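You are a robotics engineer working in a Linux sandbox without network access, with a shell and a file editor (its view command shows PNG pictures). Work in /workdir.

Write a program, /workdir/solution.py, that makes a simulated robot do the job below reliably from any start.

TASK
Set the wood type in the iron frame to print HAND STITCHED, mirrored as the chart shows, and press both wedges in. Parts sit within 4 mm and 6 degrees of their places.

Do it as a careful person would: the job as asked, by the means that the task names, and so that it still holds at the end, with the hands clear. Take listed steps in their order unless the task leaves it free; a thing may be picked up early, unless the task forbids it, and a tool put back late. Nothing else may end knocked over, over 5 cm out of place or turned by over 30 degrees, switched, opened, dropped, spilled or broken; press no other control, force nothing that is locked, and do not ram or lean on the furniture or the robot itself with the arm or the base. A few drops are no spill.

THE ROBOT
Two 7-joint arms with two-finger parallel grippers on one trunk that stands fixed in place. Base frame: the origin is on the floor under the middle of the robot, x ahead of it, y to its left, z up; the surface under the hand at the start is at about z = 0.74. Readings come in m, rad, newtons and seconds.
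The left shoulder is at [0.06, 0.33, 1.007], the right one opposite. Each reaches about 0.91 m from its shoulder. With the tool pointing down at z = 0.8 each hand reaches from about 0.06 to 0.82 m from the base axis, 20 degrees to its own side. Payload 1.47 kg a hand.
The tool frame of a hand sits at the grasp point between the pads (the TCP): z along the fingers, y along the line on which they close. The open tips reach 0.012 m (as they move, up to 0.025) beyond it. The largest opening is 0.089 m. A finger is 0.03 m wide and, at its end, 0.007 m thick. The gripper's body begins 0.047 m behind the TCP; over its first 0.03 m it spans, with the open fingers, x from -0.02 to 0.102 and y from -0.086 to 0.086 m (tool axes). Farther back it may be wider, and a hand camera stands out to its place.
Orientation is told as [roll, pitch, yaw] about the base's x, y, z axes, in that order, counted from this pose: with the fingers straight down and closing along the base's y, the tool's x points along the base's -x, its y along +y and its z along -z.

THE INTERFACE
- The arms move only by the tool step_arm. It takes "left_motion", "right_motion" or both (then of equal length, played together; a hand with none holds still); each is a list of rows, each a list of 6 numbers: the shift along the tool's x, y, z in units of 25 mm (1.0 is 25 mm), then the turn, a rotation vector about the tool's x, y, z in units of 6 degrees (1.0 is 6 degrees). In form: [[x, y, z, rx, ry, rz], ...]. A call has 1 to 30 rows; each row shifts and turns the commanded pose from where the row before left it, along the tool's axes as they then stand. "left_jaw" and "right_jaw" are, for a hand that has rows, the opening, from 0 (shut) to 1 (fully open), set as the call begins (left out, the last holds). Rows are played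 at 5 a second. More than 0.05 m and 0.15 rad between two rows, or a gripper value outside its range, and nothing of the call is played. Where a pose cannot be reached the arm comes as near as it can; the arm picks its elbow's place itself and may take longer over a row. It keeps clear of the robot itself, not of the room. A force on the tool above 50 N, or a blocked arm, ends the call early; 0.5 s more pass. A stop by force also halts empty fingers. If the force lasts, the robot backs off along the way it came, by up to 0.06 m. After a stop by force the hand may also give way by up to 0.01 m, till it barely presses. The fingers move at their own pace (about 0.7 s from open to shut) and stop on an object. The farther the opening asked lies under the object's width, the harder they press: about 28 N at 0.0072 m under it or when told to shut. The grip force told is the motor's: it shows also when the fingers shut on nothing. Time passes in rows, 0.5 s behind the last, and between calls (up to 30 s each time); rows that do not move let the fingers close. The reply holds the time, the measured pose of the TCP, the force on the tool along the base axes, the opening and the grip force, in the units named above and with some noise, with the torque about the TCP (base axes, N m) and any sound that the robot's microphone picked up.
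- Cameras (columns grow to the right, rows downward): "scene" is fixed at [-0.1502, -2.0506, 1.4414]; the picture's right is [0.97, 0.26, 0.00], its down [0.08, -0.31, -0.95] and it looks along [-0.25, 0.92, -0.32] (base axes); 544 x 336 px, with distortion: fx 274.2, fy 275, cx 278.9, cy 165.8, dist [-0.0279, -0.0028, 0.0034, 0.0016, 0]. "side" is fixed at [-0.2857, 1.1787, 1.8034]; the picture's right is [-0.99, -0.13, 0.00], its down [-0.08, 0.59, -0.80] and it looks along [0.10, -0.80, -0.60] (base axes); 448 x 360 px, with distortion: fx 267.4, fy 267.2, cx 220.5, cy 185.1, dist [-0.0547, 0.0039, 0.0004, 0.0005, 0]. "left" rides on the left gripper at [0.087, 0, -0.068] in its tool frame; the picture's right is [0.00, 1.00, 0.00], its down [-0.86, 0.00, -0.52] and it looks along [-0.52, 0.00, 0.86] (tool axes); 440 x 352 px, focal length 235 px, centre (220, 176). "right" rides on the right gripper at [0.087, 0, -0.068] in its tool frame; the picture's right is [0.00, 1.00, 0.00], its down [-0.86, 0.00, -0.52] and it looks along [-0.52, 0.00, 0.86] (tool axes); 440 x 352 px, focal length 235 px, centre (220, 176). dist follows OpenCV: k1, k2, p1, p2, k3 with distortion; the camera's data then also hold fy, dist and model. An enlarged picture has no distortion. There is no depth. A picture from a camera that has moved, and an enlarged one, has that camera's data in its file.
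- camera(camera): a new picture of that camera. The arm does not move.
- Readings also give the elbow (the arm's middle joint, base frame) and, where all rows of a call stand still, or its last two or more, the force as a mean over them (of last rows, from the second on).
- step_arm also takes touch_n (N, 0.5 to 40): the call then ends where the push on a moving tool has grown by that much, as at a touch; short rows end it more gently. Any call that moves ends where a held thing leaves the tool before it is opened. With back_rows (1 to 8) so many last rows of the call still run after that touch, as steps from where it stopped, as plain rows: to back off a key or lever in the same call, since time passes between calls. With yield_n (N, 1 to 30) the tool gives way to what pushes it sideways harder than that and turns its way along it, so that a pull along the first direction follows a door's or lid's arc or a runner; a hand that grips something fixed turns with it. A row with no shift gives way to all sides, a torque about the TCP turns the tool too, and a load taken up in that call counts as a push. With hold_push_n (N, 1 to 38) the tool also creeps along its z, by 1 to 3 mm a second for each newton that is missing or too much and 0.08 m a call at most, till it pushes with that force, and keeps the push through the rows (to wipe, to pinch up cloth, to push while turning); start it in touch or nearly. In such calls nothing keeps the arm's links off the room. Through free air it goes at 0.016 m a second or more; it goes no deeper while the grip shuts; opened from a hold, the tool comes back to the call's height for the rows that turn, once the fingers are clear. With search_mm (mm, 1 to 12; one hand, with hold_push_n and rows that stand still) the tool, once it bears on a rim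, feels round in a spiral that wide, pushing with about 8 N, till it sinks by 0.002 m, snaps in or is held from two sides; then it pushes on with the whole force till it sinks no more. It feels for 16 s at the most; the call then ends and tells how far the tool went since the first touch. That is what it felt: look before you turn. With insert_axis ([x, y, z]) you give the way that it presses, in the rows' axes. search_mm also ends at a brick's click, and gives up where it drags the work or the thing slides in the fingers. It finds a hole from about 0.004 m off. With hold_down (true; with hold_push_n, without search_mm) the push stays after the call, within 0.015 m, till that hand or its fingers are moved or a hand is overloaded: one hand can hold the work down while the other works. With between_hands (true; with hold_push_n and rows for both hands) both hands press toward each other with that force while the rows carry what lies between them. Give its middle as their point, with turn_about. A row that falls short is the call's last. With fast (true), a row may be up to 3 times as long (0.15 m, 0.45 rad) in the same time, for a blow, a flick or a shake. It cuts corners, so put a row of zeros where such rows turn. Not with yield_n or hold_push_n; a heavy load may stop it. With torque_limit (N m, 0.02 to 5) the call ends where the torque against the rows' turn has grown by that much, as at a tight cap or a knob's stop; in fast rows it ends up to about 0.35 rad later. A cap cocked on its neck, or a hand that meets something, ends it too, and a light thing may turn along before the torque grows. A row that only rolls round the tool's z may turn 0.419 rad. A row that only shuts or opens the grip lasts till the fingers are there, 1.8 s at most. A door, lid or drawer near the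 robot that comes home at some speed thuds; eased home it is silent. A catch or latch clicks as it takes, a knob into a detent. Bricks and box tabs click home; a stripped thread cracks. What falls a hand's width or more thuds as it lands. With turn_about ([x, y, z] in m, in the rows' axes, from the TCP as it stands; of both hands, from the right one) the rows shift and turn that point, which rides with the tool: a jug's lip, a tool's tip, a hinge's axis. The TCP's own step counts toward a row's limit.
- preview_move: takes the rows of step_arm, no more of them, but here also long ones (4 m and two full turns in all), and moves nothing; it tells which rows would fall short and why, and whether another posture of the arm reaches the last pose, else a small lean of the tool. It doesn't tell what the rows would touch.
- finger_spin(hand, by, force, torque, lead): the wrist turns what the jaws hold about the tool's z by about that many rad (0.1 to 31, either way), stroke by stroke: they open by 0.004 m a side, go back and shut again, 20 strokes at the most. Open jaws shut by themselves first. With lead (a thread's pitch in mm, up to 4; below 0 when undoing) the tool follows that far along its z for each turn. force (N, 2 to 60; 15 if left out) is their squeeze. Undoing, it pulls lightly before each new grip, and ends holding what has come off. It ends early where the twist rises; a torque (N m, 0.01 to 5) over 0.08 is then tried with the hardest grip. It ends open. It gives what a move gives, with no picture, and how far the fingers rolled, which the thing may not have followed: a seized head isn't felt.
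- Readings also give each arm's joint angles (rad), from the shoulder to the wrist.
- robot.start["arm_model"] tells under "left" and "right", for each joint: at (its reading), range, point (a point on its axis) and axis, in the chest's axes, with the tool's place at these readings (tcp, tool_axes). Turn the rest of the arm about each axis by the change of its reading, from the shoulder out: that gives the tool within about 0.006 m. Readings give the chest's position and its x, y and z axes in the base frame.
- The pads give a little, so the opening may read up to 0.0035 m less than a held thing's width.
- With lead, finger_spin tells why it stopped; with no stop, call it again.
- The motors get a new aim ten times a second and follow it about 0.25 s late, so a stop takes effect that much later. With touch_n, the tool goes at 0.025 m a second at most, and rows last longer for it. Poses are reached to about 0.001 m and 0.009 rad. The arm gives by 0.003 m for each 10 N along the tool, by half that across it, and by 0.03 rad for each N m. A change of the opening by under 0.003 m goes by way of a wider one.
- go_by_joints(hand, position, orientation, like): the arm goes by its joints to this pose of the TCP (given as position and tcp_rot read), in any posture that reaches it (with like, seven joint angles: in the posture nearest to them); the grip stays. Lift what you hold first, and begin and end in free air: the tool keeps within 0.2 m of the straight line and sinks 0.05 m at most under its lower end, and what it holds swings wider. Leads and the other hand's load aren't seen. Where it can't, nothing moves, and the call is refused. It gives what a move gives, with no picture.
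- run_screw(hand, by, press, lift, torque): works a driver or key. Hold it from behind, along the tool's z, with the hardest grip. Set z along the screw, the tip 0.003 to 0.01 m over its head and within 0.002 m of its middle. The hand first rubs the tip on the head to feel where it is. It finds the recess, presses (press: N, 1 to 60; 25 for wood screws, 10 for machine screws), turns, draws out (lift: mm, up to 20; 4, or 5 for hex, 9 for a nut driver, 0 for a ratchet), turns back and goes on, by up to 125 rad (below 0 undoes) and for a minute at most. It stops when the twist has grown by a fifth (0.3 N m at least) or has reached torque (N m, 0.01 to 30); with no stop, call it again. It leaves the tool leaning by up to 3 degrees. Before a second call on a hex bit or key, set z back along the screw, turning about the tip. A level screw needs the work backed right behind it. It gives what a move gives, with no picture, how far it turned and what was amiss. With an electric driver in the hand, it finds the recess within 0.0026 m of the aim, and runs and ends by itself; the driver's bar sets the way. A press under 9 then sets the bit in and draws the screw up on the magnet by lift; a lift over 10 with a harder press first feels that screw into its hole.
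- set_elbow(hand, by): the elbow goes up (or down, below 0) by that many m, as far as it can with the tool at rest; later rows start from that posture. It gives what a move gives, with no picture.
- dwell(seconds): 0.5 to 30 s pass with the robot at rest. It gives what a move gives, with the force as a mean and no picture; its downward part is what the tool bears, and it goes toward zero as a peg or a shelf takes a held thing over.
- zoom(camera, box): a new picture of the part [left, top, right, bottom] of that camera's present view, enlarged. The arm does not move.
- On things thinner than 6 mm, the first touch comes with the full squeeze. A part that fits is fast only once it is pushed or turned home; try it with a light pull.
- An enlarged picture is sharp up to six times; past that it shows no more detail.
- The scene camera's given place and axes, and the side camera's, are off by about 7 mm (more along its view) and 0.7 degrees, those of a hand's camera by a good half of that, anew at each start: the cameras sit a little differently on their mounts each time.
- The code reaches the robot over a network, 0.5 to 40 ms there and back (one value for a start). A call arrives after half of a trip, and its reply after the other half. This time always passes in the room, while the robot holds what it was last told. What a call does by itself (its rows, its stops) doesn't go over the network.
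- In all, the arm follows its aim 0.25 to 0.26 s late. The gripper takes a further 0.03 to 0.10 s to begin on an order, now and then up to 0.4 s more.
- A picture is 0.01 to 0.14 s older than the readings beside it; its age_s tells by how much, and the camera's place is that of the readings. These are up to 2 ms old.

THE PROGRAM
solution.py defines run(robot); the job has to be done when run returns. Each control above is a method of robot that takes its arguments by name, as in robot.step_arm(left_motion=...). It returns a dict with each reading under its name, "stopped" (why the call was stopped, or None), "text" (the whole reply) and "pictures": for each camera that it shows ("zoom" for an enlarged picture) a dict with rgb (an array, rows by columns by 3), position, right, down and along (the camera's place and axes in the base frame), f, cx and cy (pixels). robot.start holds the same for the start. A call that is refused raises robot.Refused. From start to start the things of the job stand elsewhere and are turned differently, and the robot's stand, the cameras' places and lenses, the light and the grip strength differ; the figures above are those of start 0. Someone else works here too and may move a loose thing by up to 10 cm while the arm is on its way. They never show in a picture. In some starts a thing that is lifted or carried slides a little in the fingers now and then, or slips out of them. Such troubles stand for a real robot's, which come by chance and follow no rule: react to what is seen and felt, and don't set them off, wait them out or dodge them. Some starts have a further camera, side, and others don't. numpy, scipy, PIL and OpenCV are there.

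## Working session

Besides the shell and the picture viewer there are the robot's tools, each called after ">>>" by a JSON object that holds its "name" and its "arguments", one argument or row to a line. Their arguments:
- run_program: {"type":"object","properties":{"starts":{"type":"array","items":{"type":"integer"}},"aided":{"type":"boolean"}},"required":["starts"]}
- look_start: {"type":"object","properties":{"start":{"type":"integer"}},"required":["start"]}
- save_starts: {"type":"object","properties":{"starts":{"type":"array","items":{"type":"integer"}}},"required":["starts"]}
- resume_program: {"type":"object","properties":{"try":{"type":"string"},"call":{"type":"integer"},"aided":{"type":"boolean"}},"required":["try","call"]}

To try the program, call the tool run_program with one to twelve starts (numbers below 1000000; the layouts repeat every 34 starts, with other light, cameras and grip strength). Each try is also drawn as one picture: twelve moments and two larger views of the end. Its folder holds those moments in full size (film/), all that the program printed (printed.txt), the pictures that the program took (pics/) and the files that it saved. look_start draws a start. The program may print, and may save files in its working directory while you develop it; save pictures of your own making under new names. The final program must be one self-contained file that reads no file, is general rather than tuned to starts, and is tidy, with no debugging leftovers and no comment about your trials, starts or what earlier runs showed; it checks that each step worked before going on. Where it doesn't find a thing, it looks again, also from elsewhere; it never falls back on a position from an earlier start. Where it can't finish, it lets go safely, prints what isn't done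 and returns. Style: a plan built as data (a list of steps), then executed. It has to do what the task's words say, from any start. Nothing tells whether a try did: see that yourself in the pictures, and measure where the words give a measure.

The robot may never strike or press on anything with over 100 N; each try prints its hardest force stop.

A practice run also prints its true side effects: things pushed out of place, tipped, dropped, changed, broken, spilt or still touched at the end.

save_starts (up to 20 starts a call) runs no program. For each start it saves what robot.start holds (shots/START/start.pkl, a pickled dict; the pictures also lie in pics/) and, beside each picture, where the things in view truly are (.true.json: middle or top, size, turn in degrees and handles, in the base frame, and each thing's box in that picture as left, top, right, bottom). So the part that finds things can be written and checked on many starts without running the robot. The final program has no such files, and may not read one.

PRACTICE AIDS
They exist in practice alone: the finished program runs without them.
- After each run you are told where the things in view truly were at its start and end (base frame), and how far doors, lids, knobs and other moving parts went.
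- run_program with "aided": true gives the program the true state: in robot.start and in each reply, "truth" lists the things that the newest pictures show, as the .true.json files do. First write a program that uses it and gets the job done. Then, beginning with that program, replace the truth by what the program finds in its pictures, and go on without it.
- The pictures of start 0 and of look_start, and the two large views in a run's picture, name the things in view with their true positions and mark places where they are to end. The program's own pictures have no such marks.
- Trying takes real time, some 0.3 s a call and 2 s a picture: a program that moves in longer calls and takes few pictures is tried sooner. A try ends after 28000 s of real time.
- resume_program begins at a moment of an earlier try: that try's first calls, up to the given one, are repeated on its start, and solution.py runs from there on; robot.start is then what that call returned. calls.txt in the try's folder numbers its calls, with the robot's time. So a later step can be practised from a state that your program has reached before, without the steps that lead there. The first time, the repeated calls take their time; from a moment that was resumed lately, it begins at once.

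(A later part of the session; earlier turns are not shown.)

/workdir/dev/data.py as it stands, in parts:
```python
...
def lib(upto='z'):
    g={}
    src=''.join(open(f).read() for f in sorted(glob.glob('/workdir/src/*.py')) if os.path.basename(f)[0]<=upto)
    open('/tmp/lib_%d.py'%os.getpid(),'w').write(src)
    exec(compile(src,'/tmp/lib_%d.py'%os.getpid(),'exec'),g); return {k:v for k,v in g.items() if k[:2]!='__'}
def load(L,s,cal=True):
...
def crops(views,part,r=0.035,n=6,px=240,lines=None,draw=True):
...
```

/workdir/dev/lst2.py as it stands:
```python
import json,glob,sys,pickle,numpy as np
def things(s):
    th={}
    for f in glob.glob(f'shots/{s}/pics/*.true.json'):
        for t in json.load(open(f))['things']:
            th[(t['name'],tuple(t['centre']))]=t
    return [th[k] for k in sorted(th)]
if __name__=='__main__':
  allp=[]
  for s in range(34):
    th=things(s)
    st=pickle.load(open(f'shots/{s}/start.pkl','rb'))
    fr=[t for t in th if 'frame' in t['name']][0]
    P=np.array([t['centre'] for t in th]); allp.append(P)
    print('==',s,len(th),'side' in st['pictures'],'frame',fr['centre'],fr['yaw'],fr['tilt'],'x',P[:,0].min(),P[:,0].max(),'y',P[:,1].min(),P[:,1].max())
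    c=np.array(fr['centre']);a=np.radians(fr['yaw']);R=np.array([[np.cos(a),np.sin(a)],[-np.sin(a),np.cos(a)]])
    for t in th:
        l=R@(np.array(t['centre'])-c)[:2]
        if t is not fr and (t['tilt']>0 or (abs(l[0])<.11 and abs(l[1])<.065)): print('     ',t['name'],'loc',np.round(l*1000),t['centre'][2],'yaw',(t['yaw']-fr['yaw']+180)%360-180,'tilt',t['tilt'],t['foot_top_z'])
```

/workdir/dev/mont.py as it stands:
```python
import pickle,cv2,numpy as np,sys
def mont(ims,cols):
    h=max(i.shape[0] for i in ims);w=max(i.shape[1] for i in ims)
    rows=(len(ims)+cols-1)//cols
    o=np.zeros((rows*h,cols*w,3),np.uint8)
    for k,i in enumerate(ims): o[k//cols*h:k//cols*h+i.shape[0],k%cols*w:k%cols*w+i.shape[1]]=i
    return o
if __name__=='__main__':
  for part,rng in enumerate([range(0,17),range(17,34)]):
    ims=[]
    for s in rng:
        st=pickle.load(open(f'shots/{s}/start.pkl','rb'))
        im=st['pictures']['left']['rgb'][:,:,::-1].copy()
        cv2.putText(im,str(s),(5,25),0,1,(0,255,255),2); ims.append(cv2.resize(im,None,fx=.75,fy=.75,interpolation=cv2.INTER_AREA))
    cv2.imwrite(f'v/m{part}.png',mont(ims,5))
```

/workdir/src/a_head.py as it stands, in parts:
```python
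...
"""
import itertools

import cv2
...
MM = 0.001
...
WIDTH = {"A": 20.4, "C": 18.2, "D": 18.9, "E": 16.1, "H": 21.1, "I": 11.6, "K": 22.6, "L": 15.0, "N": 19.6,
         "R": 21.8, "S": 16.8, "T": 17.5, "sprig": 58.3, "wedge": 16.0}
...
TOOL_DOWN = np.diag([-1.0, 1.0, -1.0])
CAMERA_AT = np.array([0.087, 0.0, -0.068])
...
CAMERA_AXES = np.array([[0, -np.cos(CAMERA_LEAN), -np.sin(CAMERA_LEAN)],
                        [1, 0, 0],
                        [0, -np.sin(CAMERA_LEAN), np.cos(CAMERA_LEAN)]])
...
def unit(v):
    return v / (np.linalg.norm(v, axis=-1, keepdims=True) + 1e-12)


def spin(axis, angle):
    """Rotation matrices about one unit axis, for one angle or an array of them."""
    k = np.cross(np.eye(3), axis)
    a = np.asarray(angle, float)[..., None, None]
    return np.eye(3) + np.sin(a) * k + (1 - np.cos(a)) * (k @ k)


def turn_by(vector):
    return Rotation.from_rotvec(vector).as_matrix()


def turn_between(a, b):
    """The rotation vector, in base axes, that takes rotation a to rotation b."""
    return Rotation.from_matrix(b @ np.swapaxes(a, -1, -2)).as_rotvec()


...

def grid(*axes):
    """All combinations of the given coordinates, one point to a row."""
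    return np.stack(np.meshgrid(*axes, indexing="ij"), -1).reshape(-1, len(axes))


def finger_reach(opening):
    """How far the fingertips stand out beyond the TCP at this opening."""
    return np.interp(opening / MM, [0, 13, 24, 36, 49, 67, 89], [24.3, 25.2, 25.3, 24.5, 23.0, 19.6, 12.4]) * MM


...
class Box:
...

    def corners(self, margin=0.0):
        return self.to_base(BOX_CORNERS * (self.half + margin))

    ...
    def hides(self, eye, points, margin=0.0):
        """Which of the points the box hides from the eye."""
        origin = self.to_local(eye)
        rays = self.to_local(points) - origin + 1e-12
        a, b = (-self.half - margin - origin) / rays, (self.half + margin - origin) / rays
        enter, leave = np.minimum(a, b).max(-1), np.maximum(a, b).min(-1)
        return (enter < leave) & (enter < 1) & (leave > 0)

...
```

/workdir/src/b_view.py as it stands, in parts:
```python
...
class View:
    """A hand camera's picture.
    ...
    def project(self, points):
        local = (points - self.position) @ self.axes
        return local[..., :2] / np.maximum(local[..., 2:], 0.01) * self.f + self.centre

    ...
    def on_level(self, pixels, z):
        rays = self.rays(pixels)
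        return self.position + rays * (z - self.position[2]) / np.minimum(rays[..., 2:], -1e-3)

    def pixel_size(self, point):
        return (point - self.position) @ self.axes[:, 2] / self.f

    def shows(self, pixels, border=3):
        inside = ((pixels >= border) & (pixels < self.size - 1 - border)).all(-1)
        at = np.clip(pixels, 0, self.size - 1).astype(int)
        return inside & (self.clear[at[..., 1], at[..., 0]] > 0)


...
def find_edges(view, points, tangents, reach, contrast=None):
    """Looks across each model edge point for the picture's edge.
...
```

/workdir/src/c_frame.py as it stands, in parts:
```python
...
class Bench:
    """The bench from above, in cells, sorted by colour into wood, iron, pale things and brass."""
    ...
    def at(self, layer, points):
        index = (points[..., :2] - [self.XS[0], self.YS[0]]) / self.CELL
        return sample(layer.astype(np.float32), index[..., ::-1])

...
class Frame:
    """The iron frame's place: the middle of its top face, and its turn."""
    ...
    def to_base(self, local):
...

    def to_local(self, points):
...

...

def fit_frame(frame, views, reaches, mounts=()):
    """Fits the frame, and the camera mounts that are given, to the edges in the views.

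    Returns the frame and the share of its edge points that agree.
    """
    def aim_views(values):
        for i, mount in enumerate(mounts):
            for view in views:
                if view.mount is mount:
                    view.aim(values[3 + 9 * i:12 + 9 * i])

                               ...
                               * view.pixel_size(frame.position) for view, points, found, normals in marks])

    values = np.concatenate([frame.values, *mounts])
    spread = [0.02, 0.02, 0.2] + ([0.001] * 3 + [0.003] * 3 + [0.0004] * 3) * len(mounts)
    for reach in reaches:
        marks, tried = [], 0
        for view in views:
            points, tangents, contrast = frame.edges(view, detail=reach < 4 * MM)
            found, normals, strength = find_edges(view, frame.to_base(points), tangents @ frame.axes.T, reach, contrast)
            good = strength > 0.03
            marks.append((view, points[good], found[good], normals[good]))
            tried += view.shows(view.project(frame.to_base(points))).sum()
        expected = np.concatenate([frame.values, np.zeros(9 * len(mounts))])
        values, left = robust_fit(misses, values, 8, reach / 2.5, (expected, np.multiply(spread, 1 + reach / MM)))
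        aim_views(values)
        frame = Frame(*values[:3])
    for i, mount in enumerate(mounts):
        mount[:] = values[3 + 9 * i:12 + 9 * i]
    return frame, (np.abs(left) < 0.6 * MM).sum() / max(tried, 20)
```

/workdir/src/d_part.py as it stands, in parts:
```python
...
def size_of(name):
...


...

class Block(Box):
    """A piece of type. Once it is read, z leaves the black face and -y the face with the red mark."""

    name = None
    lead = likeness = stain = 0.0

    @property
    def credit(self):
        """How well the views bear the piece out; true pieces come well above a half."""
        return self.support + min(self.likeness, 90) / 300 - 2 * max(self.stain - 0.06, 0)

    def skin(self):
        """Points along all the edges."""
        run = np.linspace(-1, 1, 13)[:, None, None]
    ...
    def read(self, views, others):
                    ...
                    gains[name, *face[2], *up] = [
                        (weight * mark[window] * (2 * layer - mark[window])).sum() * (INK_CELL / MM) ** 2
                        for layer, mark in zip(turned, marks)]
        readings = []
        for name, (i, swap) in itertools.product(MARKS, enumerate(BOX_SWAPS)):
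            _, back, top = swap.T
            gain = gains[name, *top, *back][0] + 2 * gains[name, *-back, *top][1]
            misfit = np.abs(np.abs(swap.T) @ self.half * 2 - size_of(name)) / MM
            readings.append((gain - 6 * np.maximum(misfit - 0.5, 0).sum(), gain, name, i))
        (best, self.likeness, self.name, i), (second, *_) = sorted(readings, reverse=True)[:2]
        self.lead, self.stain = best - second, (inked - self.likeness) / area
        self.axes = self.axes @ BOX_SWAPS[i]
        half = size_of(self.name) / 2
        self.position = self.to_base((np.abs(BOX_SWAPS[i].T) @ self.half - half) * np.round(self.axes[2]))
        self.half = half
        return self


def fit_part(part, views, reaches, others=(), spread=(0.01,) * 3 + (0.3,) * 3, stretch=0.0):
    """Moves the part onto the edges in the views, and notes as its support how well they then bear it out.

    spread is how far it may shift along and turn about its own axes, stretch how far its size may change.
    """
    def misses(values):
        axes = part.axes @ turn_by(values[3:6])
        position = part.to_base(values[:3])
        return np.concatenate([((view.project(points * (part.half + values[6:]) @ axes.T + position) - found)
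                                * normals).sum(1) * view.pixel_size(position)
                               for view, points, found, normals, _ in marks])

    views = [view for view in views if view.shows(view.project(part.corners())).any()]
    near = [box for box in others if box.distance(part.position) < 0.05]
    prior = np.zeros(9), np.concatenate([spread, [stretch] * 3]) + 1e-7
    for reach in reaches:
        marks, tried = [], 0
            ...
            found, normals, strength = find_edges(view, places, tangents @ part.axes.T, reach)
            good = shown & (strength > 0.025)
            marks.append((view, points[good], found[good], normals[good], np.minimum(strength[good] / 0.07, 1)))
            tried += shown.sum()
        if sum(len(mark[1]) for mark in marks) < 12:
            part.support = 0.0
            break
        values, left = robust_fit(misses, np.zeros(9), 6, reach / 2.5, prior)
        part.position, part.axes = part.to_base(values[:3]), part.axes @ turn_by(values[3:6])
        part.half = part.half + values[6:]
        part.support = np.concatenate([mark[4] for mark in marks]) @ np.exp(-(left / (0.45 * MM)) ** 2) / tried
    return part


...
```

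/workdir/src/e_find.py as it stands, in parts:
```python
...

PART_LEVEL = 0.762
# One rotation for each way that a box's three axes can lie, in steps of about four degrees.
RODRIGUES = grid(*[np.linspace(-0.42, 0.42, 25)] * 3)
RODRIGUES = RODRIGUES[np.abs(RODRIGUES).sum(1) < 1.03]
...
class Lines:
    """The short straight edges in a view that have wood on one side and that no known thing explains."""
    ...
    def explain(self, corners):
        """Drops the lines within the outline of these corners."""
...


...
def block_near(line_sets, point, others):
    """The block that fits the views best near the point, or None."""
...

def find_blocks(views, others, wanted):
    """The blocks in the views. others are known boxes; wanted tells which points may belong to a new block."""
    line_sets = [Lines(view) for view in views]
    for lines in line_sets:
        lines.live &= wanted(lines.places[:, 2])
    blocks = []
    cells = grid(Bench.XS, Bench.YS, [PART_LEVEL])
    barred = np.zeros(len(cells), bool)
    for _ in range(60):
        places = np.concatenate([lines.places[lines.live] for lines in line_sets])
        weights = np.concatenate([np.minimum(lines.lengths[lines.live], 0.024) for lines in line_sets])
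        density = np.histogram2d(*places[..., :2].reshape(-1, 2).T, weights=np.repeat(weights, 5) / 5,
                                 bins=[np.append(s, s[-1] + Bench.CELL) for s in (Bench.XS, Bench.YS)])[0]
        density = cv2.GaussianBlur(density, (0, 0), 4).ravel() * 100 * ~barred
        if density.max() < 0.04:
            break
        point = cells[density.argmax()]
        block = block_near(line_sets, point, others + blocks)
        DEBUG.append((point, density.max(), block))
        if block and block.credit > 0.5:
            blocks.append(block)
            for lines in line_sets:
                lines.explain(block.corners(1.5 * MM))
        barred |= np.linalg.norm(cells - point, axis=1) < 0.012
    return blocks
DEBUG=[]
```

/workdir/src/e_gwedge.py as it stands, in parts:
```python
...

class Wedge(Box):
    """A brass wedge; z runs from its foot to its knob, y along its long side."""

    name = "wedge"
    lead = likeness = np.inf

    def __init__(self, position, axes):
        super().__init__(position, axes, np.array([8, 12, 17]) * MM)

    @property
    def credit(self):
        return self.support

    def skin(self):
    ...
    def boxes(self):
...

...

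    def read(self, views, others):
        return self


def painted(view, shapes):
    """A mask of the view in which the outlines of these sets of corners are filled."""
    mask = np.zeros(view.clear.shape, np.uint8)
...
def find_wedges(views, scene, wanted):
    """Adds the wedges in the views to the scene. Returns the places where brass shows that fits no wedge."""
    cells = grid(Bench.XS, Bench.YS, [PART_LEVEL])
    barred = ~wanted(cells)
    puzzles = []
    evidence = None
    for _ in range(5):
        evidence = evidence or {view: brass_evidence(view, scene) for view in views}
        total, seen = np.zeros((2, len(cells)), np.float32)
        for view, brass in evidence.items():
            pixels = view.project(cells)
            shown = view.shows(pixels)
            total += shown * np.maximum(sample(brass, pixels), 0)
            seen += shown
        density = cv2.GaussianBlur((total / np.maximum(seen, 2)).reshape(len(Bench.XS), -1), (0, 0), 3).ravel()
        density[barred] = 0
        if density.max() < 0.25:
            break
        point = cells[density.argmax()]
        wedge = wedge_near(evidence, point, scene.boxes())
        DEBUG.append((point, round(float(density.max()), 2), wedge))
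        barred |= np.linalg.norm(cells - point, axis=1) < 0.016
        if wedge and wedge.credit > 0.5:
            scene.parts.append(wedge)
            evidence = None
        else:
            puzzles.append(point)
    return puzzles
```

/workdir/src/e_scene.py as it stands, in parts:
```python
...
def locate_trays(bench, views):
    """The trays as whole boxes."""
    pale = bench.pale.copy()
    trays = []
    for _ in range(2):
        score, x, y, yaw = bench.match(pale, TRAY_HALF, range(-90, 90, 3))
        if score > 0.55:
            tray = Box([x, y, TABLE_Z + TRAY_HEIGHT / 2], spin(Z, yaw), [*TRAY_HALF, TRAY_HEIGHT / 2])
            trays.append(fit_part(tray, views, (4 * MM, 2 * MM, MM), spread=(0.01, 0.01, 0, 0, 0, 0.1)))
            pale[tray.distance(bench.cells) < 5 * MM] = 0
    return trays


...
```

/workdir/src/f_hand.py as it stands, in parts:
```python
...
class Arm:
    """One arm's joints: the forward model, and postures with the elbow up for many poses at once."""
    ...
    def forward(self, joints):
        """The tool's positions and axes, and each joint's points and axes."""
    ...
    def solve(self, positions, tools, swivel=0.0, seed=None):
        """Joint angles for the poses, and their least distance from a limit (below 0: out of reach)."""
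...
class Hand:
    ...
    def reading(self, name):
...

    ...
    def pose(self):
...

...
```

```bash
cd /workdir && cat > /tmp/a.py <<'EOF'
import sys; sys.path.insert(0,'dev')
from data import *
L=lib(); globals().update(L)
out=pickle.load(open('runs/013_start7/out.pkl','rb'))
cv2.imwrite('v/m1.png',out[0]['pic']['rgb'][:,:,::-1])
g=lambda o: cv2.GaussianBlur(np.log(o['pic']['rgb'].mean(2).astype(np.float32)+6),(0,0),1)
g0=g(out[0]); m=np.zeros(g0.shape,np.uint8); m[10:270,10:-10]=1
v0=View(out[0]['pic'],np.zeros(9),.089); c=np.array([220,140.]); pt=v0.on_level(c,.757)
W=np.eye(2,3,dtype=np.float32)
for o in out:
    _,W=cv2.findTransformECC(g0,g(o),W,cv2.MOTION_AFFINE,(3,100,1e-6),m,1)
    seen=W@np.r_[c,1]; v=View(o['pic'],np.zeros(9),.089); told=v.project(pt)
    v.position=v0.position+o['cmd']-out[0]['cmd']; v.axes=v0.axes; cm=v.project(pt); k=v0.pixel_size(pt)*1e3
    print('cmd',(o['cmd']-out[0]['cmd'])*1e3,'read',(o['pose'][0]-out[0]['pose'][0])*1e3,'| seen',(seen-c)*k,'told',(told-c)*k,'cmd',(cm-c)*k,'rot',turn_between(out[0]['pose'][1],o['pose'][1])*1e3,np.round((o['q']-out[0]['q'])*1e3).astype(int))
EOF
python /tmp/a.py
```

```text
cmd [0. 0. 0.] read [0. 0. 0.] | seen [0. 0.] told [-0.  0.] cmd [-0. -0.] rot [0. 0. 0.] [0 0 0 0 0 0 0]
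cmd [0.3 0.  0. ] read [ 0.5 -0.1  0.2] | seen [-0.51 -0.19] told [-0.49 -0.18] cmd [-0.3 -0. ] rot [-0.  2. -0.] [ 0  2  0 -4  0  2  0]
cmd [0.6 0.  0. ] read [0.5 0.  0.2] | seen [-0.54 -0.21] told [-0.5  -0.22] cmd [-0.6 -0. ] rot [-0.  2. -0.] [ 0  2  0 -4  0  2  0]
cmd [0.9 0.  0. ] read [1.6 0.1 0.2] | seen [-1.5  -0.07] told [-1.74 -0.07] cmd [-0.9 -0. ] rot [-0.  2. -0.] [-2  6  0 -9  0  4 -2]
cmd [1.2 0.  0. ] read [1.6 0.1 0.3] | seen [-1.51 -0.11] told [-1.75 -0.21] cmd [-1.2 -0. ] rot [0. 0. 0.] [-2  6  0 -9  0  4 -2]
cmd [1.5 0.  0. ] read [1.6 0.1 0.3] | seen [-1.5 -0.1] told [-1.75 -0.21] cmd [-1.5 -0. ] rot [-0.  2. -0.] [-2  6  0 -9  0  4 -2]
cmd [1.8 0.  0. ] read [2.5 0.  0.4] | seen [-2.47 -0.06] told [-2.77 -0.12] cmd [-1.8 -0. ] rot [-0.  2. -0.] [ -2   9   0 -14   0   5  -2]
cmd [2.1 0.  0. ] read [2.5 0.  0.4] | seen [-2.47 -0.12] told [-2.78 -0.17] cmd [-2.1 -0. ] rot [0. 0. 0.] [ -2   9   0 -14   0   5  -2]
cmd [2.4 0.  0. ] read [2.5 0.  0.4] | seen [-2.47 -0.1 ] told [-2.78 -0.17] cmd [-2.4 -0. ] rot [0. 0. 0.] [ -2   9   0 -14   0   5  -2]
cmd [2.4 0.  0. ] read [2.5 0.  0.4] | seen [-2.46 -0.1 ] told [-2.78 -0.15] cmd [-2.4 -0. ] rot [-0.  2. -0.] [ -2   9   0 -14   0   5  -2]
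cmd [2.1 0.  0. ] read [2.5 0.  0.4] | seen [-2.47 -0.07] told [-2.78 -0.17] cmd [-2.1 -0. ] rot [0. 0. 0.] [ -2   9   0 -14   0   5  -2]
cmd [1.8 0.  0. ] read [2.5 0.  0.4] | seen [-2.47 -0.1 ] told [-2.78 -0.15] cmd [-1.8 -0. ] rot [-0.  2. -0.] [ -2   9   0 -14   0   5  -2]
cmd [1.5 0.  0. ] read [2.5 0.  0.4] | seen [-2.47 -0.11] told [-2.78 -0.17] cmd [-1.5 -0. ] rot [0. 0. 0.] [ -2   9   0 -14   0   5  -2]
cmd [1.2 0.  0. ] read [1.6 0.1 0.3] | seen [-1.51 -0.21] told [-1.61 -0.2 ] cmd [-1.2 -0. ] rot [0. 0. 0.] [-2  6  0 -9  0  4 -2]
cmd [0.9 0.  0. ] read [1.6 0.1 0.2] | seen [-1.52 -0.12] told [-1.6  -0.05] cmd [-0.9 -0. ] rot [-0.  2. -0.] [-2  6  0 -9  0  4 -2]
cmd [0.6 0.  0. ] read [1.6 0.1 0.2] | seen [-1.53 -0.18] told [-1.61 -0.05] cmd [-0.6 -0. ] rot [-0.  2. -0.] [-2  6  0 -9  0  4 -2]
cmd [0.3 0.  0. ] read [0.6 0.  0.4] | seen [-0.57 -0.24] told [-0.61 -0.54] cmd [-0.3 -0. ] rot [-0.  2. -0.] [ 0  2  0 -4  0  2  0]
cmd [0. 0. 0.] read [0.6 0.  0.3] | seen [-0.58 -0.22] told [-0.59 -0.49] cmd [-0. -0.] rot [-0.  2. -0.] [ 0  2  0 -4  0  2  0]
cmd [0.  0.3 0. ] read [0.6 0.  0.3] | seen [-0.57 -0.22] told [-0.59 -0.49] cmd [-0.    0.29] rot [-0.  2. -0.] [ 0  2  0 -4  0  2  0]
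cmd [0.  0.6 0. ] read [0.6 0.  0.3] | seen [-0.57 -0.23] told [-0.59 -0.49] cmd [-0.    0.57] rot [-0.  2. -0.] [ 0  2  0 -4  0  2  0]
cmd [0.  0.9 0. ] read [0.6 0.9 0.4] | seen [-0.54  0.78] told [-0.7   0.96] cmd [-0.    0.86] rot [-0.  2. -0.] [-2  0 -2  0  0  0 -2]
cmd [0.  1.2 0. ] read [0.6 0.8 0.4] | seen [-0.55  0.71] told [-0.7   0.86] cmd [-0.    1.14] rot [-0.  2. -0.] [-2  0  0  0  0  0 -2]
cmd [0.  1.5 0. ] read [0.6 0.8 0.4] | seen [-0.54  0.7 ] told [-0.7   0.86] cmd [-0.    1.43] rot [-0.  2. -0.] [-2  0  0  0  0  0 -2]
cmd [0.  1.8 0. ] read [0.6 0.8 0.4] | seen [-0.55  0.75] told [-0.7   0.86] cmd [-0.    1.71] rot [-0.  2. -0.] [-2  0 -2  0  0  0 -2]
cmd [0.  1.5 0. ] read [0.6 0.8 0.4] | seen [-0.55  0.72] told [-0.7   0.86] cmd [-0.    1.43] rot [-0.  2. -0.] [-2  0  0  0  0  0 -2]
cmd [0.  1.2 0. ] read [0.6 0.8 0.4] | seen [-0.53  0.67] told [-0.7   0.86] cmd [-0.    1.14] rot [-0.  2. -0.] [-2  0  0  0  0  0 -2]
cmd [0.  0.9 0. ] read [0.6 0.8 0.4] | seen [-0.53  0.69] told [-0.6   0.86] cmd [-0.    0.86] rot [-0.  2. -0.] [-2  0  0  0  0  0 -2]
cmd [0.  0.6 0. ] read [ 0.5 -0.2  0.4] | seen [-0.58 -0.18] told [-0.6  -0.14] cmd [-0.    0.57] rot [-0.  2. -0.] [ 0  2  0 -4  0  2  0]
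cmd [0.  0.3 0. ] read [ 0.5 -0.2  0.5] | seen [-0.59 -0.2 ] told [-0.61 -0.15] cmd [-0.    0.29] rot [-0.  2. -0.] [ 0  2  0 -4  0  2  0]
cmd [0. 0. 0.] read [ 0.5 -0.2  0.5] | seen [-0.58 -0.19] told [-0.6  -0.15] cmd [-0. -0.] rot [-0.  2. -0.] [ 0  2  0 -4  0  2  0]
cmd [ 0.  0. -1.] read [ 0.5 -0.1 -1. ] | seen [-0.53  0.11] told [-0.48  0.37] cmd [-0.    0.35] rot [-0.  2. -0.] [ 0  4  0 -4  0  0  0]
cmd [ 0.  0. -2.] read [ 0.5 -0.1 -1.9] | seen [-0.5   0.63] told [-0.68  0.64] cmd [-0.    0.71] rot [-0.  2. -0.] [ 0  6  0 -2  0 -2 -2]
cmd [ 0.  0. -3.] read [ 0.7 -1.2 -2.7] | seen [-0.61  0.32] told [-0.61 -0.  ] cmd [-0.    1.08] rot [-0.  2. -0.] [ 2  9  0 -6  0 -3  0]
cmd [ 0.  0. -4.] read [ 0.7 -0.2 -3.8] | seen [-0.55  1.48] told [-0.67  1.33] cmd [-0.    1.44] rot [-0.  2. -0.] [ 0  9  0 -2  0 -7 -2]
cmd [ 0.  0. -5.] read [ 0.4  0.  -5. ] | seen [-0.55  2.1 ] told [-0.62  1.89] cmd [-0.    1.82] rot [-0.  2. -0.] [ 0 11  0  0  0 -8 -2]
cmd [ 0.  0. -6.] read [ 0.5  0.2 -5.8] | seen [-0.51  2.65] told [-0.57  2.26] cmd [-0.   2.2] rot [-0.  2. -0.] [  0  11   0   0   0 -10  -2]
cmd [ 0.  0. -7.] read [ 0.8 -0.2 -6. ] | seen [-0.87  2.23] told [-0.92  2.02] cmd [-0.    2.58] rot [0. 0. 0.] [  0  13  -2  -2   0 -10   0]
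cmd [ 0.  0. -8.] read [ 0.8 -0.3 -7.2] | seen [-0.81  2.7 ] told [-0.72  2.42] cmd [-0.    2.97] rot [-0.  2. -0.] [  0  14  -2  -2   0 -12  -2]
cmd [0. 0. 0.] read [ 0.5 -0.4  0.3] | seen [-0.64 -0.27] told [-0.71 -0.34] cmd [-0. -0.] rot [0. 0. 0.] [ 0  4 -2 -4  0  2 -2]
cmd [ 0.  0. -4.] read [ 0.9 -0.4 -3.1] | seen [-0.78  0.97] told [-0.85  0.64] cmd [-0.    1.44] rot [-0.  2. -0.] [ 0  9 -2 -4  0 -5 -2]
cmd [ 0.  0. -8.] read [ 1.  -0.3 -7.3] | seen [-0.84  3.05] told [-0.59  2.65] cmd [-0.    2.97] rot [-0.  2. -0.] [  0  16  -2  -2   1 -14  -2]
```

```bash
cd /workdir
cat > /tmp/a.py <<'EOF'
import sys; sys.path.insert(0,'dev')
from data import *
L=lib(); globals().update(L)
for s in (1,10,23,33):
    vs,m=load(L,s)
    for h in ('left','right'):
        w=np.array([v.wood for v in vs if v.hand==h]); print(s,h,'g',w[:,1],'r-g',w[:,0]-w[:,1],'g-b',w[:,1]-w[:,2],sep='\n   ')
EOF
python /tmp/a.py | tr -d '\n' | sed 's/\([0-9]\+   \(left\|right\)\)/\n\1/g' | tr -s ' '
```

```text
1 left g [4.5 4.71 4.71 4.77 4.66 4.8 4.68 4.68 4.63] r-g [0.25 0.29 0.29 0.3 0.29 0.3 0.29 0.3 0.31] g-b [0.29 0.32 0.34 0.34 0.32 0.34 0.34 0.34 0.36]
1 right g [4.69 4.64 4.66 4.55 4.53 4.56 4.53 4.44 4.48] r-g [0.3 0.3 0.3 0.31 0.3 0.3 0.3 0.31 0.3 ] g-b [0.33 0.33 0.33 0.35 0.34 0.34 0.36 0.37 0.37]
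10 left g [4.66 4.61 4.72 4.73 4.74 4.63 4.62 4.66 4.61 4.66] r-g [0.29 0.27 0.28 0.28 0.27 0.29 0.28 0.29 0.27 0.29] g-b [0.33 0.33 0.32 0.32 0.32 0.33 0.34 0.35 0.33 0.35]
10 right g [4.87 4.84 4.86 4.67 4.78 4.73 4.58 4.61 4.6 ] r-g [0.26 0.26 0.26 0.27 0.27 0.27 0.27 0.28 0.27] g-b [0.36 0.34 0.35 0.37 0.37 0.36 0.34 0.36 0.36]
23 left g [4.19 4.56 4.54 4.62 4.65 4.49 4.62 4.55 4.53] r-g [0.2 0.28 0.29 0.29 0.29 0.3 0.3 0.29 0.3 ] g-b [0.22 0.29 0.32 0.32 0.3 0.3 0.35 0.33 0.34]
23 right g [4.67 4.74 4.62 4.56 4.65 4.61 4.58 4.49 4.42] r-g [0.26 0.27 0.27 0.27 0.27 0.28 0.27 0.28 0.27] g-b [0.29 0.28 0.28 0.29 0.28 0.29 0.29 0.3 0.31]
33 left g [4.66 4.72 4.78 4.79 4.79 4.65 4.6 4.67 4.67 4.72] r-g [0.23 0.23 0.23 0.22 0.23 0.24 0.23 0.23 0.23 0.23] g-b [0.24 0.26 0.27 0.28 0.28 0.26 0.28 0.25 0.25 0.29]
33 right g [5.08 4.97 4.96 4.91 4.96 4.93 4.77 4.85 4.66 4.8 ] r-g [0.21 0.22 0.22 0.23 0.24 0.22 0.24 0.24 0.23 0.24] g-b [0.26 0.27 0.26 0.27 0.29 0.26 0.28 0.28 0.26 0.27]
```

```bash
cd /workdir && cp -r src /tmp/src_v0 && cat > /tmp/a.py <<'EOF'
import sys; sys.path.insert(0,'dev')
from data import *
L=lib(); globals().update(L)
st=pickle.load(open('shots/0/start.pkl','rb')); a=Arm(st,'left')
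r=np.arange(.60,.76,.01)
for z in (.785,.86):
    q,room=a.solve(np.c_[.06+r,r*0+.33,r*0+z],np.array([spin(Z,2.5)@TOOL_DOWN]*len(r)))
    print(z,np.c_[r,q[:,1],q[:,3],room].T)
q,room=a.solve(np.array([[.6,.33,.78]]*3),np.array([spin(Y,t)@TOOL_DOWN for t in (0,-1.05,.5)])); print(q,room); print(a.forward(q)[2])
# sink of an in-place posture reset
rng=np.random.default_rng(0); out=[]
for i in range(200):
    p=np.array([[rng.uniform(.35,.68),rng.uniform(-.15,.5),.83]]); R=(spin(Z,rng.uniform(-3.14,3.14))@spin(Y,np.radians(rng.choice([0,0,30,-60])))@TOOL_DOWN)[None]
    q0,r0=a.solve(p,R); q1,r1=a.solve(p,R,.7)
    if min(r0[0],r1[0])<.1: continue
    P=a.forward(np.linspace(q0[0],q1[0],11))[0]-p; out.append([P[:,2].min(),np.linalg.norm(P,axis=1).max()])
out=np.array(out)*1e3; print(np.percentile(out,[0,5,50,95,100],axis=0))
for s in range(0,34,3):
    st=pickle.load(open(f'shots/{s}/start.pkl','rb')); print(s,st['left_position'],st['left_tcp_rot'],st['right_position'],st['right_tcp_rot'],st['chest position'])
EOF
python /tmp/a.py
```

```text
0.785 [[ 0.6   0.61  0.62  0.63  0.64  0.65  0.66  0.67  0.68  0.69  0.7   0.71  0.72  0.73  0.74  0.75  0.76]
 [ 0.65  0.69  0.72  0.75  0.79  0.82  0.86  0.9   0.95  1.    1.05  1.12  1.23  1.39  1.27  1.29  1.31]
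 [ 1.66  1.61  1.55  1.5   1.44  1.37  1.3   1.23  1.15  1.06  0.95  0.82  0.63  0.34  0.56  0.53  0.5 ]
 [ 1.41  1.37  1.34  1.31  1.27  1.24  1.2   1.16  1.11  1.06  1.    0.88  0.69 -1.   -1.   -1.   -1.  ]]
0.86 [[ 0.6   0.61  0.62  0.63  0.64  0.65  0.66  0.67  0.68  0.69  0.7   0.71  0.72  0.73  0.74  0.75  0.76]
 [ 0.54  0.57  0.61  0.65  0.68  0.72  0.77  0.81  0.86  0.92  0.99  1.08  1.24  1.12  1.38  1.3   1.28]
 [ 1.62  1.56  1.51  1.45  1.38  1.32  1.24  1.17  1.08  0.98  0.86  0.7   0.4   0.62  0.15  0.3   0.35]
 [ 1.52  1.49  1.45  1.41  1.38  1.34  1.29  1.22  1.13  1.03  0.91  0.75 -1.   -1.   -1.   -1.   -1.  ]]
[[ 0.    0.49  0.    1.95  0.    0.69 -3.14]
 [ 0.    0.76 -0.    2.47  0.   -1.13 -3.14]
 [ 0.    0.89 -0.    1.25  0.    1.51 -3.14]] [-0.09 -0.09 -0.09]
[[[0.06 0.33 1.01]
  [0.06 0.33 1.01]
  [0.2  0.33 1.27]
  [0.25 0.33 1.24]
  [0.52 0.33 1.03]
  [0.52 0.33 1.03]
  [0.6  0.33 0.93]]

 [[0.06 0.33 1.01]
  [0.06 0.33 1.01]
  [0.26 0.33 1.22]
  [0.3  0.33 1.18]
  [0.35 0.33 0.84]
  [0.35 0.33 0.84]
  [0.47 0.33 0.85]]

 [[0.06 0.33 1.01]
  [0.06 0.33 1.01]
  [0.29 0.33 1.19]
  [0.32 0.33 1.15]
  [0.65 0.33 1.03]
  [0.65 0.33 1.03]
  [0.67 0.33 0.91]]]
[[-111.16    0.14]
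 [ -20.86    2.61]
 [ -13.13   15.67]
 [  -0.     23.94]
 [   0.    275.56]]
0 [0.4433, 0.1326, 0.9955] [0.0, 0.0, 0.0] [0.5373, -0.3392, 1.0299] [0.0, 0.0, 0.0] [0.0001, 0.0001, 1.0071]
3 [0.5203, 0.0264, 1.0122] [0.0, 0.0, 0.0] [0.4028, -0.3659, 1.0809] [0.0, 0.0, 0.0] [0.0002, -0.0, 1.0069]
6 [0.4453, 0.1254, 1.0251] [0.0, 0.0, 0.002] [0.3949, -0.2418, 1.0899] [0.0, -0.002, 0.0] [-0.0, -0.0001, 1.0069]
9 [0.3645, 0.1428, 1.0796] [0.0, 0.0, 0.0] [0.4385, -0.1479, 0.9939] [0.0, 0.0, 0.0] [-0.0002, 0.0, 1.0069]
12 [0.452, 0.0994, 1.0093] [0.0, 0.0, 0.0] [0.4733, -0.4152, 1.0337] [0.0, 0.0, 0.0] [0.0, 0.0, 1.0071]
15 [0.4411, 0.1399, 0.9834] [0.0, 0.0, 0.0] [0.4429, -0.2464, 1.0146] [0.0, 0.0, 0.0] [0.0001, 0.0002, 1.0069]
18 [0.3785, 0.1002, 1.0789] [0.0, 0.0, 0.0] [0.4023, -0.2287, 1.073] [0.0, 0.0, 0.002] [0.0003, -0.0002, 1.007]
21 [0.4476, 0.118, 1.0402] [0.0, 0.0, 0.0] [0.5396, -0.2669, 0.998] [0.0, 0.0, 0.0] [-0.0001, -0.0001, 1.007]
24 [0.4494, 0.1107, 1.0102] [0.0, 0.0, 0.0] [0.5658, -0.2945, 1.0051] [0.0, -0.002, -0.002] [0.0, -0.0, 1.0071]
27 [0.4622, 0.0201, 1.0866] [0.0, 0.0, 0.0] [0.4363, -0.3911, 1.0259] [0.0, 0.0, 0.0] [-0.0, -0.0001, 1.0068]
30 [0.4181, 0.1987, 1.0581] [0.0, -0.002, 0.002] [0.4502, -0.1067, 0.9871] [0.0, 0.0, 0.0] [-0.0001, 0.0001, 1.007]
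33 [0.4343, 0.1597, 1.0185] [0.0, 0.0, 0.002] [0.3964, -0.2386, 1.0844] [0.0, 0.0, 0.002] [0.0, -0.0, 1.007]
```

```bash
cd /workdir && python - <<'EOF'
import re
def sub(f,a,b,n=1):
    s=open(f).read(); assert s.count(a)>=1,(f,a); open(f,'w').write(s.replace(a,b) if n==0 else s.replace(a,b,n))
sub('src/a_head.py','import itertools\n','import copy\nimport functools\nimport heapq\nimport itertools\nfrom collections import namedtuple\n')
sub('src/a_head.py','''def grid(*axes):''','''def least_turn(a, b):
    """The smallest rotation that takes direction a to direction b."""
    axis = np.cross(a, b)
    return turn_by(unit(axis if axis.any() else np.roll(a, 1)) * np.arctan2(np.linalg.norm(axis), a @ b))


def grid(*axes):''')
sub('src/a_head.py','''    def corners(self, margin=0.0):''','''    def at(self, position, axes):
        """The same thing in another pose."""
        other = copy.copy(self)
        other.position, other.axes = position, axes
        return other

    def corners(self, margin=0.0):''')
# parts
sub('src/d_part.py','''class Block(Box):
    """A piece of type. Once it is read, z leaves the black face and -y the face with the red mark."""

    name = None
    lead = likeness = stain = 0.0
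''','''class Part(Box):
    """A loose thing: a block or a wedge."""

    name = None
    support = 0.0
    just_seen = False

    def level(self):
        """Takes away a tilt so small that it can only be an error of sight."""
        up = self.axes[:, np.abs(self.axes[2]).argmax()]
        if abs(up[2]) > np.cos(np.radians(3)):
            self.axes = least_turn(up * np.sign(up[2]), Z) @ self.axes
        return self


class Block(Part):
    """A piece of type. Once it is read, z leaves the black face and -y the face with the red mark."""

    lead = likeness = stain = 0.0

    @property
    def sure(self):
        return self.lead >= 12
''')
sub('src/d_part.py','''    def read(self, views, others):
        """Names the piece and sets its axes and size by the marks on its faces.

        likeness is how much ink (square mm) that explains, lead how much better it is than the next reading,
        and stain the share of the faces that then looks wrong.
        """''','''    def read(self, views, others, trust=0.0):
        """Names the piece and sets its axes and size by the marks on its faces.

        likeness is how much ink (square mm) that explains, lead how much better it is than the next reading,
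        and stain the share of the faces that then looks wrong. trust is the lead of an earlier reading.
        """''')
sub('src/d_part.py','''            readings.append((gain - 6 * np.maximum(misfit - 0.5, 0).sum(), gain, name, i))''','''            earlier = trust * (name == self.name and swap.trace() == 3)
            readings.append((gain + earlier - 6 * np.maximum(misfit - 0.5, 0).sum(), gain, name, i))''')
sub('src/d_part.py','''def fit_part(part, views, reaches, others=(), spread=(0.01,) * 3 + (0.3,) * 3, stretch=0.0):
    """Moves the part onto the edges in the views, and notes as its support how well they then bear it out.

    spread is how far it may shift along and turn about its own axes, stretch how far its size may change.
    """
    def misses(values):
        axes = part.axes @ turn_by(values[3:6])
        position = part.to_base(values[:3])
''','''# How far a fit may shift a thing along and turn it about three axes.
ANY_WAY = (0.01, 0.01, 0.01, 0.3, 0.3, 0.3)
SLIDING = (0.01, 0.01, 0, 0, 0, 0.2)
IN_FINGERS = (0.01, 0.002, 0.01, 0, 0.3, 0)


def fit_part(part, views, reaches, others=(), spread=ANY_WAY, basis=np.eye(3), stretch=0.0):
    """Moves the part onto the edges in the views, and notes as its support how well they then bear it out.

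    spread is how far it may shift along and turn about the axes of basis, stretch how far its size may change.
    """
    def moved(values):
        return part.position + basis @ values[:3], turn_by(basis @ values[3:6]) @ part.axes

    def misses(values):
        position, axes = moved(values)
''')
sub('src/d_part.py','''        part.position, part.axes = part.to_base(values[:3]), part.axes @ turn_by(values[3:6])
''','''        part.position, part.axes = moved(values)
''')
sub('src/e_scene.py','spread=(0.01, 0.01, 0, 0, 0, 0.1)','spread=SLIDING')
# finders
s=open('src/e_find.py').read(); s=s[:s.index('def find_blocks')]+'''def find_blocks(views, scene, wanted):
    """Adds the blocks that the views show within the wanted area. Returns the places where edges fit no block."""
    line_sets = [Lines(view) for view in views]
    for lines in line_sets:
        lines.live &= wanted(lines.places[:, 2])
        for part in scene.parts:
            lines.explain(part.corners(1.5 * MM))
    cells = grid(Bench.XS, Bench.YS, [PART_LEVEL])
    barred = np.zeros(len(cells), bool)
    puzzles = []
    while len(puzzles) < 35:
        places = np.concatenate([lines.places[lines.live] for lines in line_sets])
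        weights = np.concatenate([np.minimum(lines.lengths[lines.live], 0.024) for lines in line_sets])
        density = np.histogram2d(*places[..., :2].reshape(-1, 2).T, weights=np.repeat(weights, 5) / 5,
                                 bins=[np.append(s, s[-1] + Bench.CELL) for s in (Bench.XS, Bench.YS)])[0]
        density = cv2.GaussianBlur(density, (0, 0), 4).ravel() * 100 * ~barred
        if density.max() < 0.05:
            break
        point = cells[density.argmax()]
        barred |= np.linalg.norm(cells - point, axis=1) < 0.012
        block = block_near(line_sets, point, scene.boxes())
        if block and block.credit > CREDIBLE:
            scene.parts.append(block.level())
            for lines in line_sets:
                lines.explain(block.corners(1.5 * MM))
        else:
            puzzles.append(point)
    return puzzles


'''
s=s.replace('PART_LEVEL = 0.762\n','PART_LEVEL = 0.762\nCREDIBLE = 0.5\n')
open('src/e_find.py','w').write(s)
sub('src/e_gwedge.py','''class Wedge(Box):''','class Wedge(Part):')
sub('src/e_gwedge.py','''    lead = likeness = np.inf
''','''    sure = True
    lead = 0.0
''')
sub('src/e_gwedge.py','def read(self, views, others):','def read(self, views, others, trust=0.0):')
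sub('src/e_gwedge.py','''        DEBUG.append((point, round(float(density.max()), 2), wedge))
''','')
sub('src/e_gwedge.py','density.max() < 0.25','density.max() < 0.42')
sub('src/e_gwedge.py','''wedge.credit > 0.5:
            scene.parts.append(wedge)''','''wedge.credit > CREDIBLE:
            scene.parts.append(wedge.level())''')
sub('src/e_gwedge.py','"""Adds the wedges in the views to the scene. Returns the places where brass shows that fits no wedge."""','"""Adds the wedges that the views show within the wanted area. Returns the places where brass fits no wedge."""')
# frame fit with hidden edges
sub('src/c_frame.py','''def fit_frame(frame, views, reaches, mounts=()):
    """Fits the frame, and the camera mounts that are given, to the edges in the views.
''','''def fit_frame(frame, views, reaches, others=(), mounts=()):
    """Fits the frame, and the camera mounts that are given, to the edges in the views that no other box hides.
''')
sub('src/c_frame.py','''            found, normals, strength = find_edges(view, frame.to_base(points), tangents @ frame.axes.T, reach, contrast)
            good = strength > 0.03
            marks.append((view, points[good], found[good], normals[good]))
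            tried += view.shows(view.project(frame.to_base(points))).sum()
''','''            places = frame.to_base(points)
            shown = view.shows(view.project(places))
            for box in others:
                shown &= ~box.hides(view.position, places, 0.5 * MM)
            found, normals, strength = find_edges(view, places, tangents @ frame.axes.T, reach, contrast)
            good = shown & (strength > 0.03)
            marks.append((view, points[good], found[good], normals[good]))
            tried += shown.sum()
''')
EOF
cat > dev/t_held.py <<'EOF'
import sys,time; sys.path.insert(0,'dev')
from data import *
L=lib(); globals().update(L)
ims=[]
for f in sorted(glob.glob('runs/009_start7/*_h*.pkl')):
    d=pickle.load(open(f,'rb')); nm=os.path.basename(f).split('_')[1]
    p,R=d['tool']; ax=R@CAMERA_AXES; told=p+R@CAMERA_AT
    mount=np.r_[ax.T@(d['position']-told),Rotation.from_matrix(ax.T@d['axes']).as_rotvec(),0,0,0]
    v=View(dict(rgb=d['rgb'],f=d['f'],cx=d['centre'][0]+.5,cy=d['centre'][1]+.5,position=told,right=ax[:,0],down=ax[:,1],along=ax[:,2]),mount,d['opening']+.003,np.array([4.9,4.62,4.3]))
    w=WIDTH[nm]*MM; ht=.034 if nm=='wedge' else .023
    off=np.array([min(0,w/2-16*MM),0,12.5*MM-ht/2+finger_reach(.024)]); Ro=R@TOOL_DOWN
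    part=Wedge(p-Ro@off,Ro) if nm=='wedge' else Block(p-Ro@off,Ro,size_of(nm)/2); part.name=nm; p0=part.position.copy()
    t=time.time(); fit_part(part,[v],np.array([2.5,1.5,1,.7])*MM,(),IN_FINGERS,R); part.read([v],(),30); t=time.time()-t
    out='%-16s %.2f'%(os.path.basename(f)[:-4],t),R.T@(part.position-p0)*1e3,'pitch %.1f'%np.degrees(turn_between(Ro,part.axes)@R[:,1]),part.name,'sup %.2f cred %.2f'%(part.support,part.credit)
    if 'hover' in f:
        F0=Frame(*d['frame']); F,share=fit_frame(F0,[v],np.array([3,2,1.2,1.2])*MM,[part]); out+=('frame',F0.to_local(F.position)[:2]*1e3,'%.1f %.2f'%((F.values[2]-F0.values[2])*1e3,share),'y %.2f'%((abs(F.to_local(part.position)[1])-.024)*1e3))
    print(*out)
    if nm in('wedge','I','sprig'): ims+=crops([v],part,.03,1,300)
cv2.imwrite('v/m1.png',mont(ims,4))
EOF
python dev/t_held.py
```

```text
01_H_held        0.02 [-7.23 -0.12  6.1 ] pitch 4.7 H sup 0.70 cred 0.85
02_H_hover       0.02 [-1.    0.5  -0.19] pitch -0.2 H sup 0.78 cred 1.08 frame [-0.12  0.44] -2.1 1.00 y 0.40
04_A_held        0.02 [-0.85  0.95  0.34] pitch -0.3 A sup 0.77 cred 1.06
05_A_hover       0.02 [ 3.74 -0.23 -4.2 ] pitch -2.1 A sup 0.87 cred 1.11 frame [-0.    0.33] -2.6 0.95 y 0.01
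07_N_held        0.02 [-2.99  0.22  3.31] pitch 0.7 N sup 0.65 cred 0.87
08_N_hover       0.02 [ 1.97 -0.7  -2.87] pitch -2.0 N sup 0.84 cred 1.07 frame [1.3  0.38] -4.0 0.80 y -1.41
10_D_held        0.02 [-6.56 -0.37  7.58] pitch 2.7 D sup 0.70 cred 0.77
11_D_hover       0.02 [ 3.44 -0.03 -2.68] pitch 4.7 C sup 0.74 cred 0.79 frame [-0.69  0.12] -0.7 1.00 y 0.22
13_sprig_held    0.02 [-0.63  0.15 -0.12] pitch -1.0 sprig sup 0.88 cred 1.18
14_sprig_hover   0.02 [ 0.25 -0.4  -1.22] pitch -0.3 sprig sup 0.89 cred 1.19 frame [ 0.   -0.47] -1.7 1.00 y -0.50
16_wedge_held    0.00 [0. 0. 0.] pitch 0.0 wedge sup 0.00 cred 0.00
17_wedge_hover   0.00 [0. 0. 0.] pitch 0.0 wedge sup 0.00 cred 0.00 frame [-0.   -0.82] -1.2 0.70 y -0.31
20_S_held        0.02 [ 0.31 -0.43  0.58] pitch -0.9 S sup 0.88 cred 1.15
21_S_hover       0.02 [0.89 0.04 0.23] pitch 0.4 S sup 0.91 cred 1.11 frame [0.83 0.37] 0.6 0.85 y 0.01
23_T_held        0.02 [-0.8  -0.52 -0.75] pitch 178.7 T sup 0.54 cred 0.47
24_T_hover       0.02 [ 1.8  -0.39 -2.18] pitch -177.3 T sup 0.59 cred 0.42 frame [ 1.13 -0.07] 2.4 0.97 y 0.88
26_I_held        0.02 [ 2.7   0.18 -3.26] pitch -2.1 I sup 0.75 cred 0.95
27_I_hover       0.02 [ 0.07 -0.03  0.25] pitch 1.0 I sup 0.90 cred 1.15 frame [ 0.83 -0.12] -0.7 0.92 y -0.53
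29_T_held        0.02 [-1.7  -0.06 -0.07] pitch 0.1 T sup 0.90 cred 1.07
30_T_hover       0.02 [-0.08 -0.35 -1.88] pitch -0.3 T sup 0.86 cred 1.04 frame [-2.84 -0.1 ] 1.9 0.70 y 0.47
32_C_held        0.02 [-0.09  0.38  0.67] pitch -0.2 C sup 0.86 cred 1.14
33_C_hover       0.02 [ 2.87 -0.56 -2.33] pitch -1.6 C sup 0.92 cred 1.09 frame [ 0.52 -0.22] -4.7 0.91 y 1.01
35_H_held        0.02 [-1.73  0.2   1.08] pitch 1.5 H sup 0.87 cred 1.17
36_H_hover       0.02 [ 0.44 -0.53 -0.81] pitch 0.6 H sup 0.77 cred 1.07 frame [ 0.76 -0.19] 0.2 0.88 y 0.46
38_E_held        0.02 [-3.   -0.9   1.95] pitch 0.7 E sup 0.90 cred 1.04
39_E_hover       0.02 [-0.47  0.46  1.39] pitch -0.6 E sup 0.88 cred 1.15 frame [-0.   -0.01] -1.0 0.62 y -0.43
41_D_held        0.02 [-6.19  0.06  6.98] pitch 3.0 D sup 0.74 cred 0.81
42_D_hover       0.02 [ 2.32 -0.21 -2.17] pitch -1.1 D sup 0.83 cred 1.11 frame [-0.   -0.25] -3.0 0.50 y -0.39
44_wedge_held    0.01 [-0.64 -0.33  0.85] pitch -4.2 wedge sup 0.79 cred 0.79
45_wedge_hover   0.01 [ 0.2  -0.42  0.68] pitch 1.3 wedge sup 0.83 cred 0.83 frame [ 0.   -0.56] -0.1 0.50 y -0.46
```

View /workdir/v/m1.png

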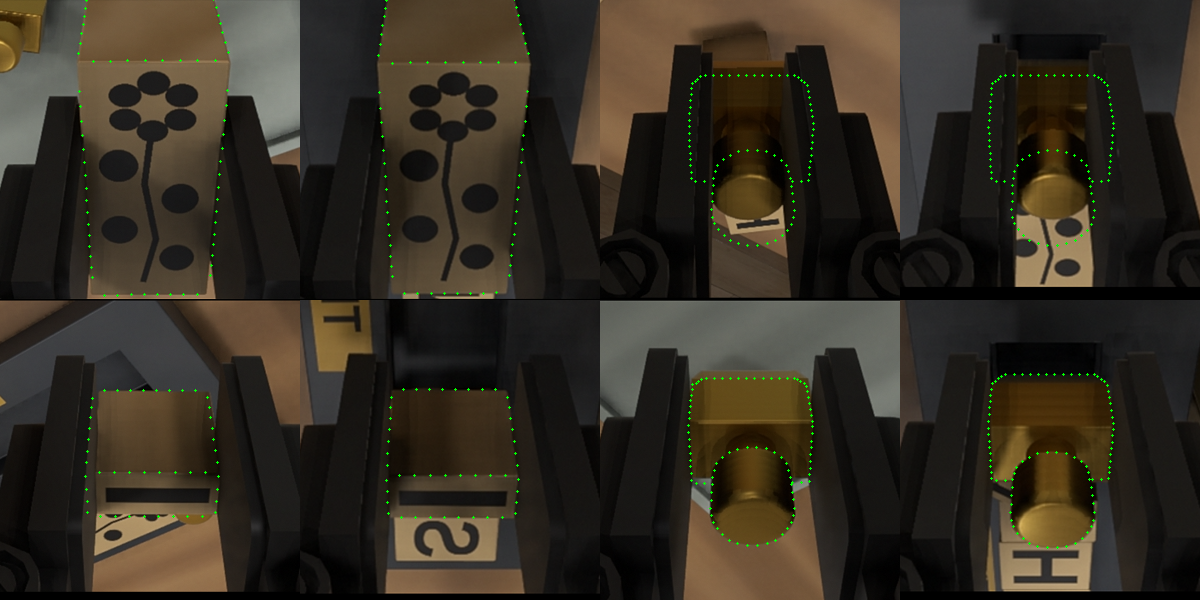

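```bash
cd /workdir && python - <<'EOF'
import cv2,numpy as np,glob
ims=[]
for n in ('01','04','10','26'):
    im=cv2.imread(glob.glob(f'runs/009_start7/{n}_*.png')[0])[60:320,100:350]
    im=(255*(im/200.).clip(0,1)**.6).astype(np.uint8); ims.append(cv2.resize(im,None,fx=2.2,fy=2.2,interpolation=cv2.INTER_CUBIC))
cv2.imwrite('v/m1.png',np.vstack([np.hstack(ims[:2]),np.hstack(ims[2:])]))
EOF
```

```text
(no output)
```

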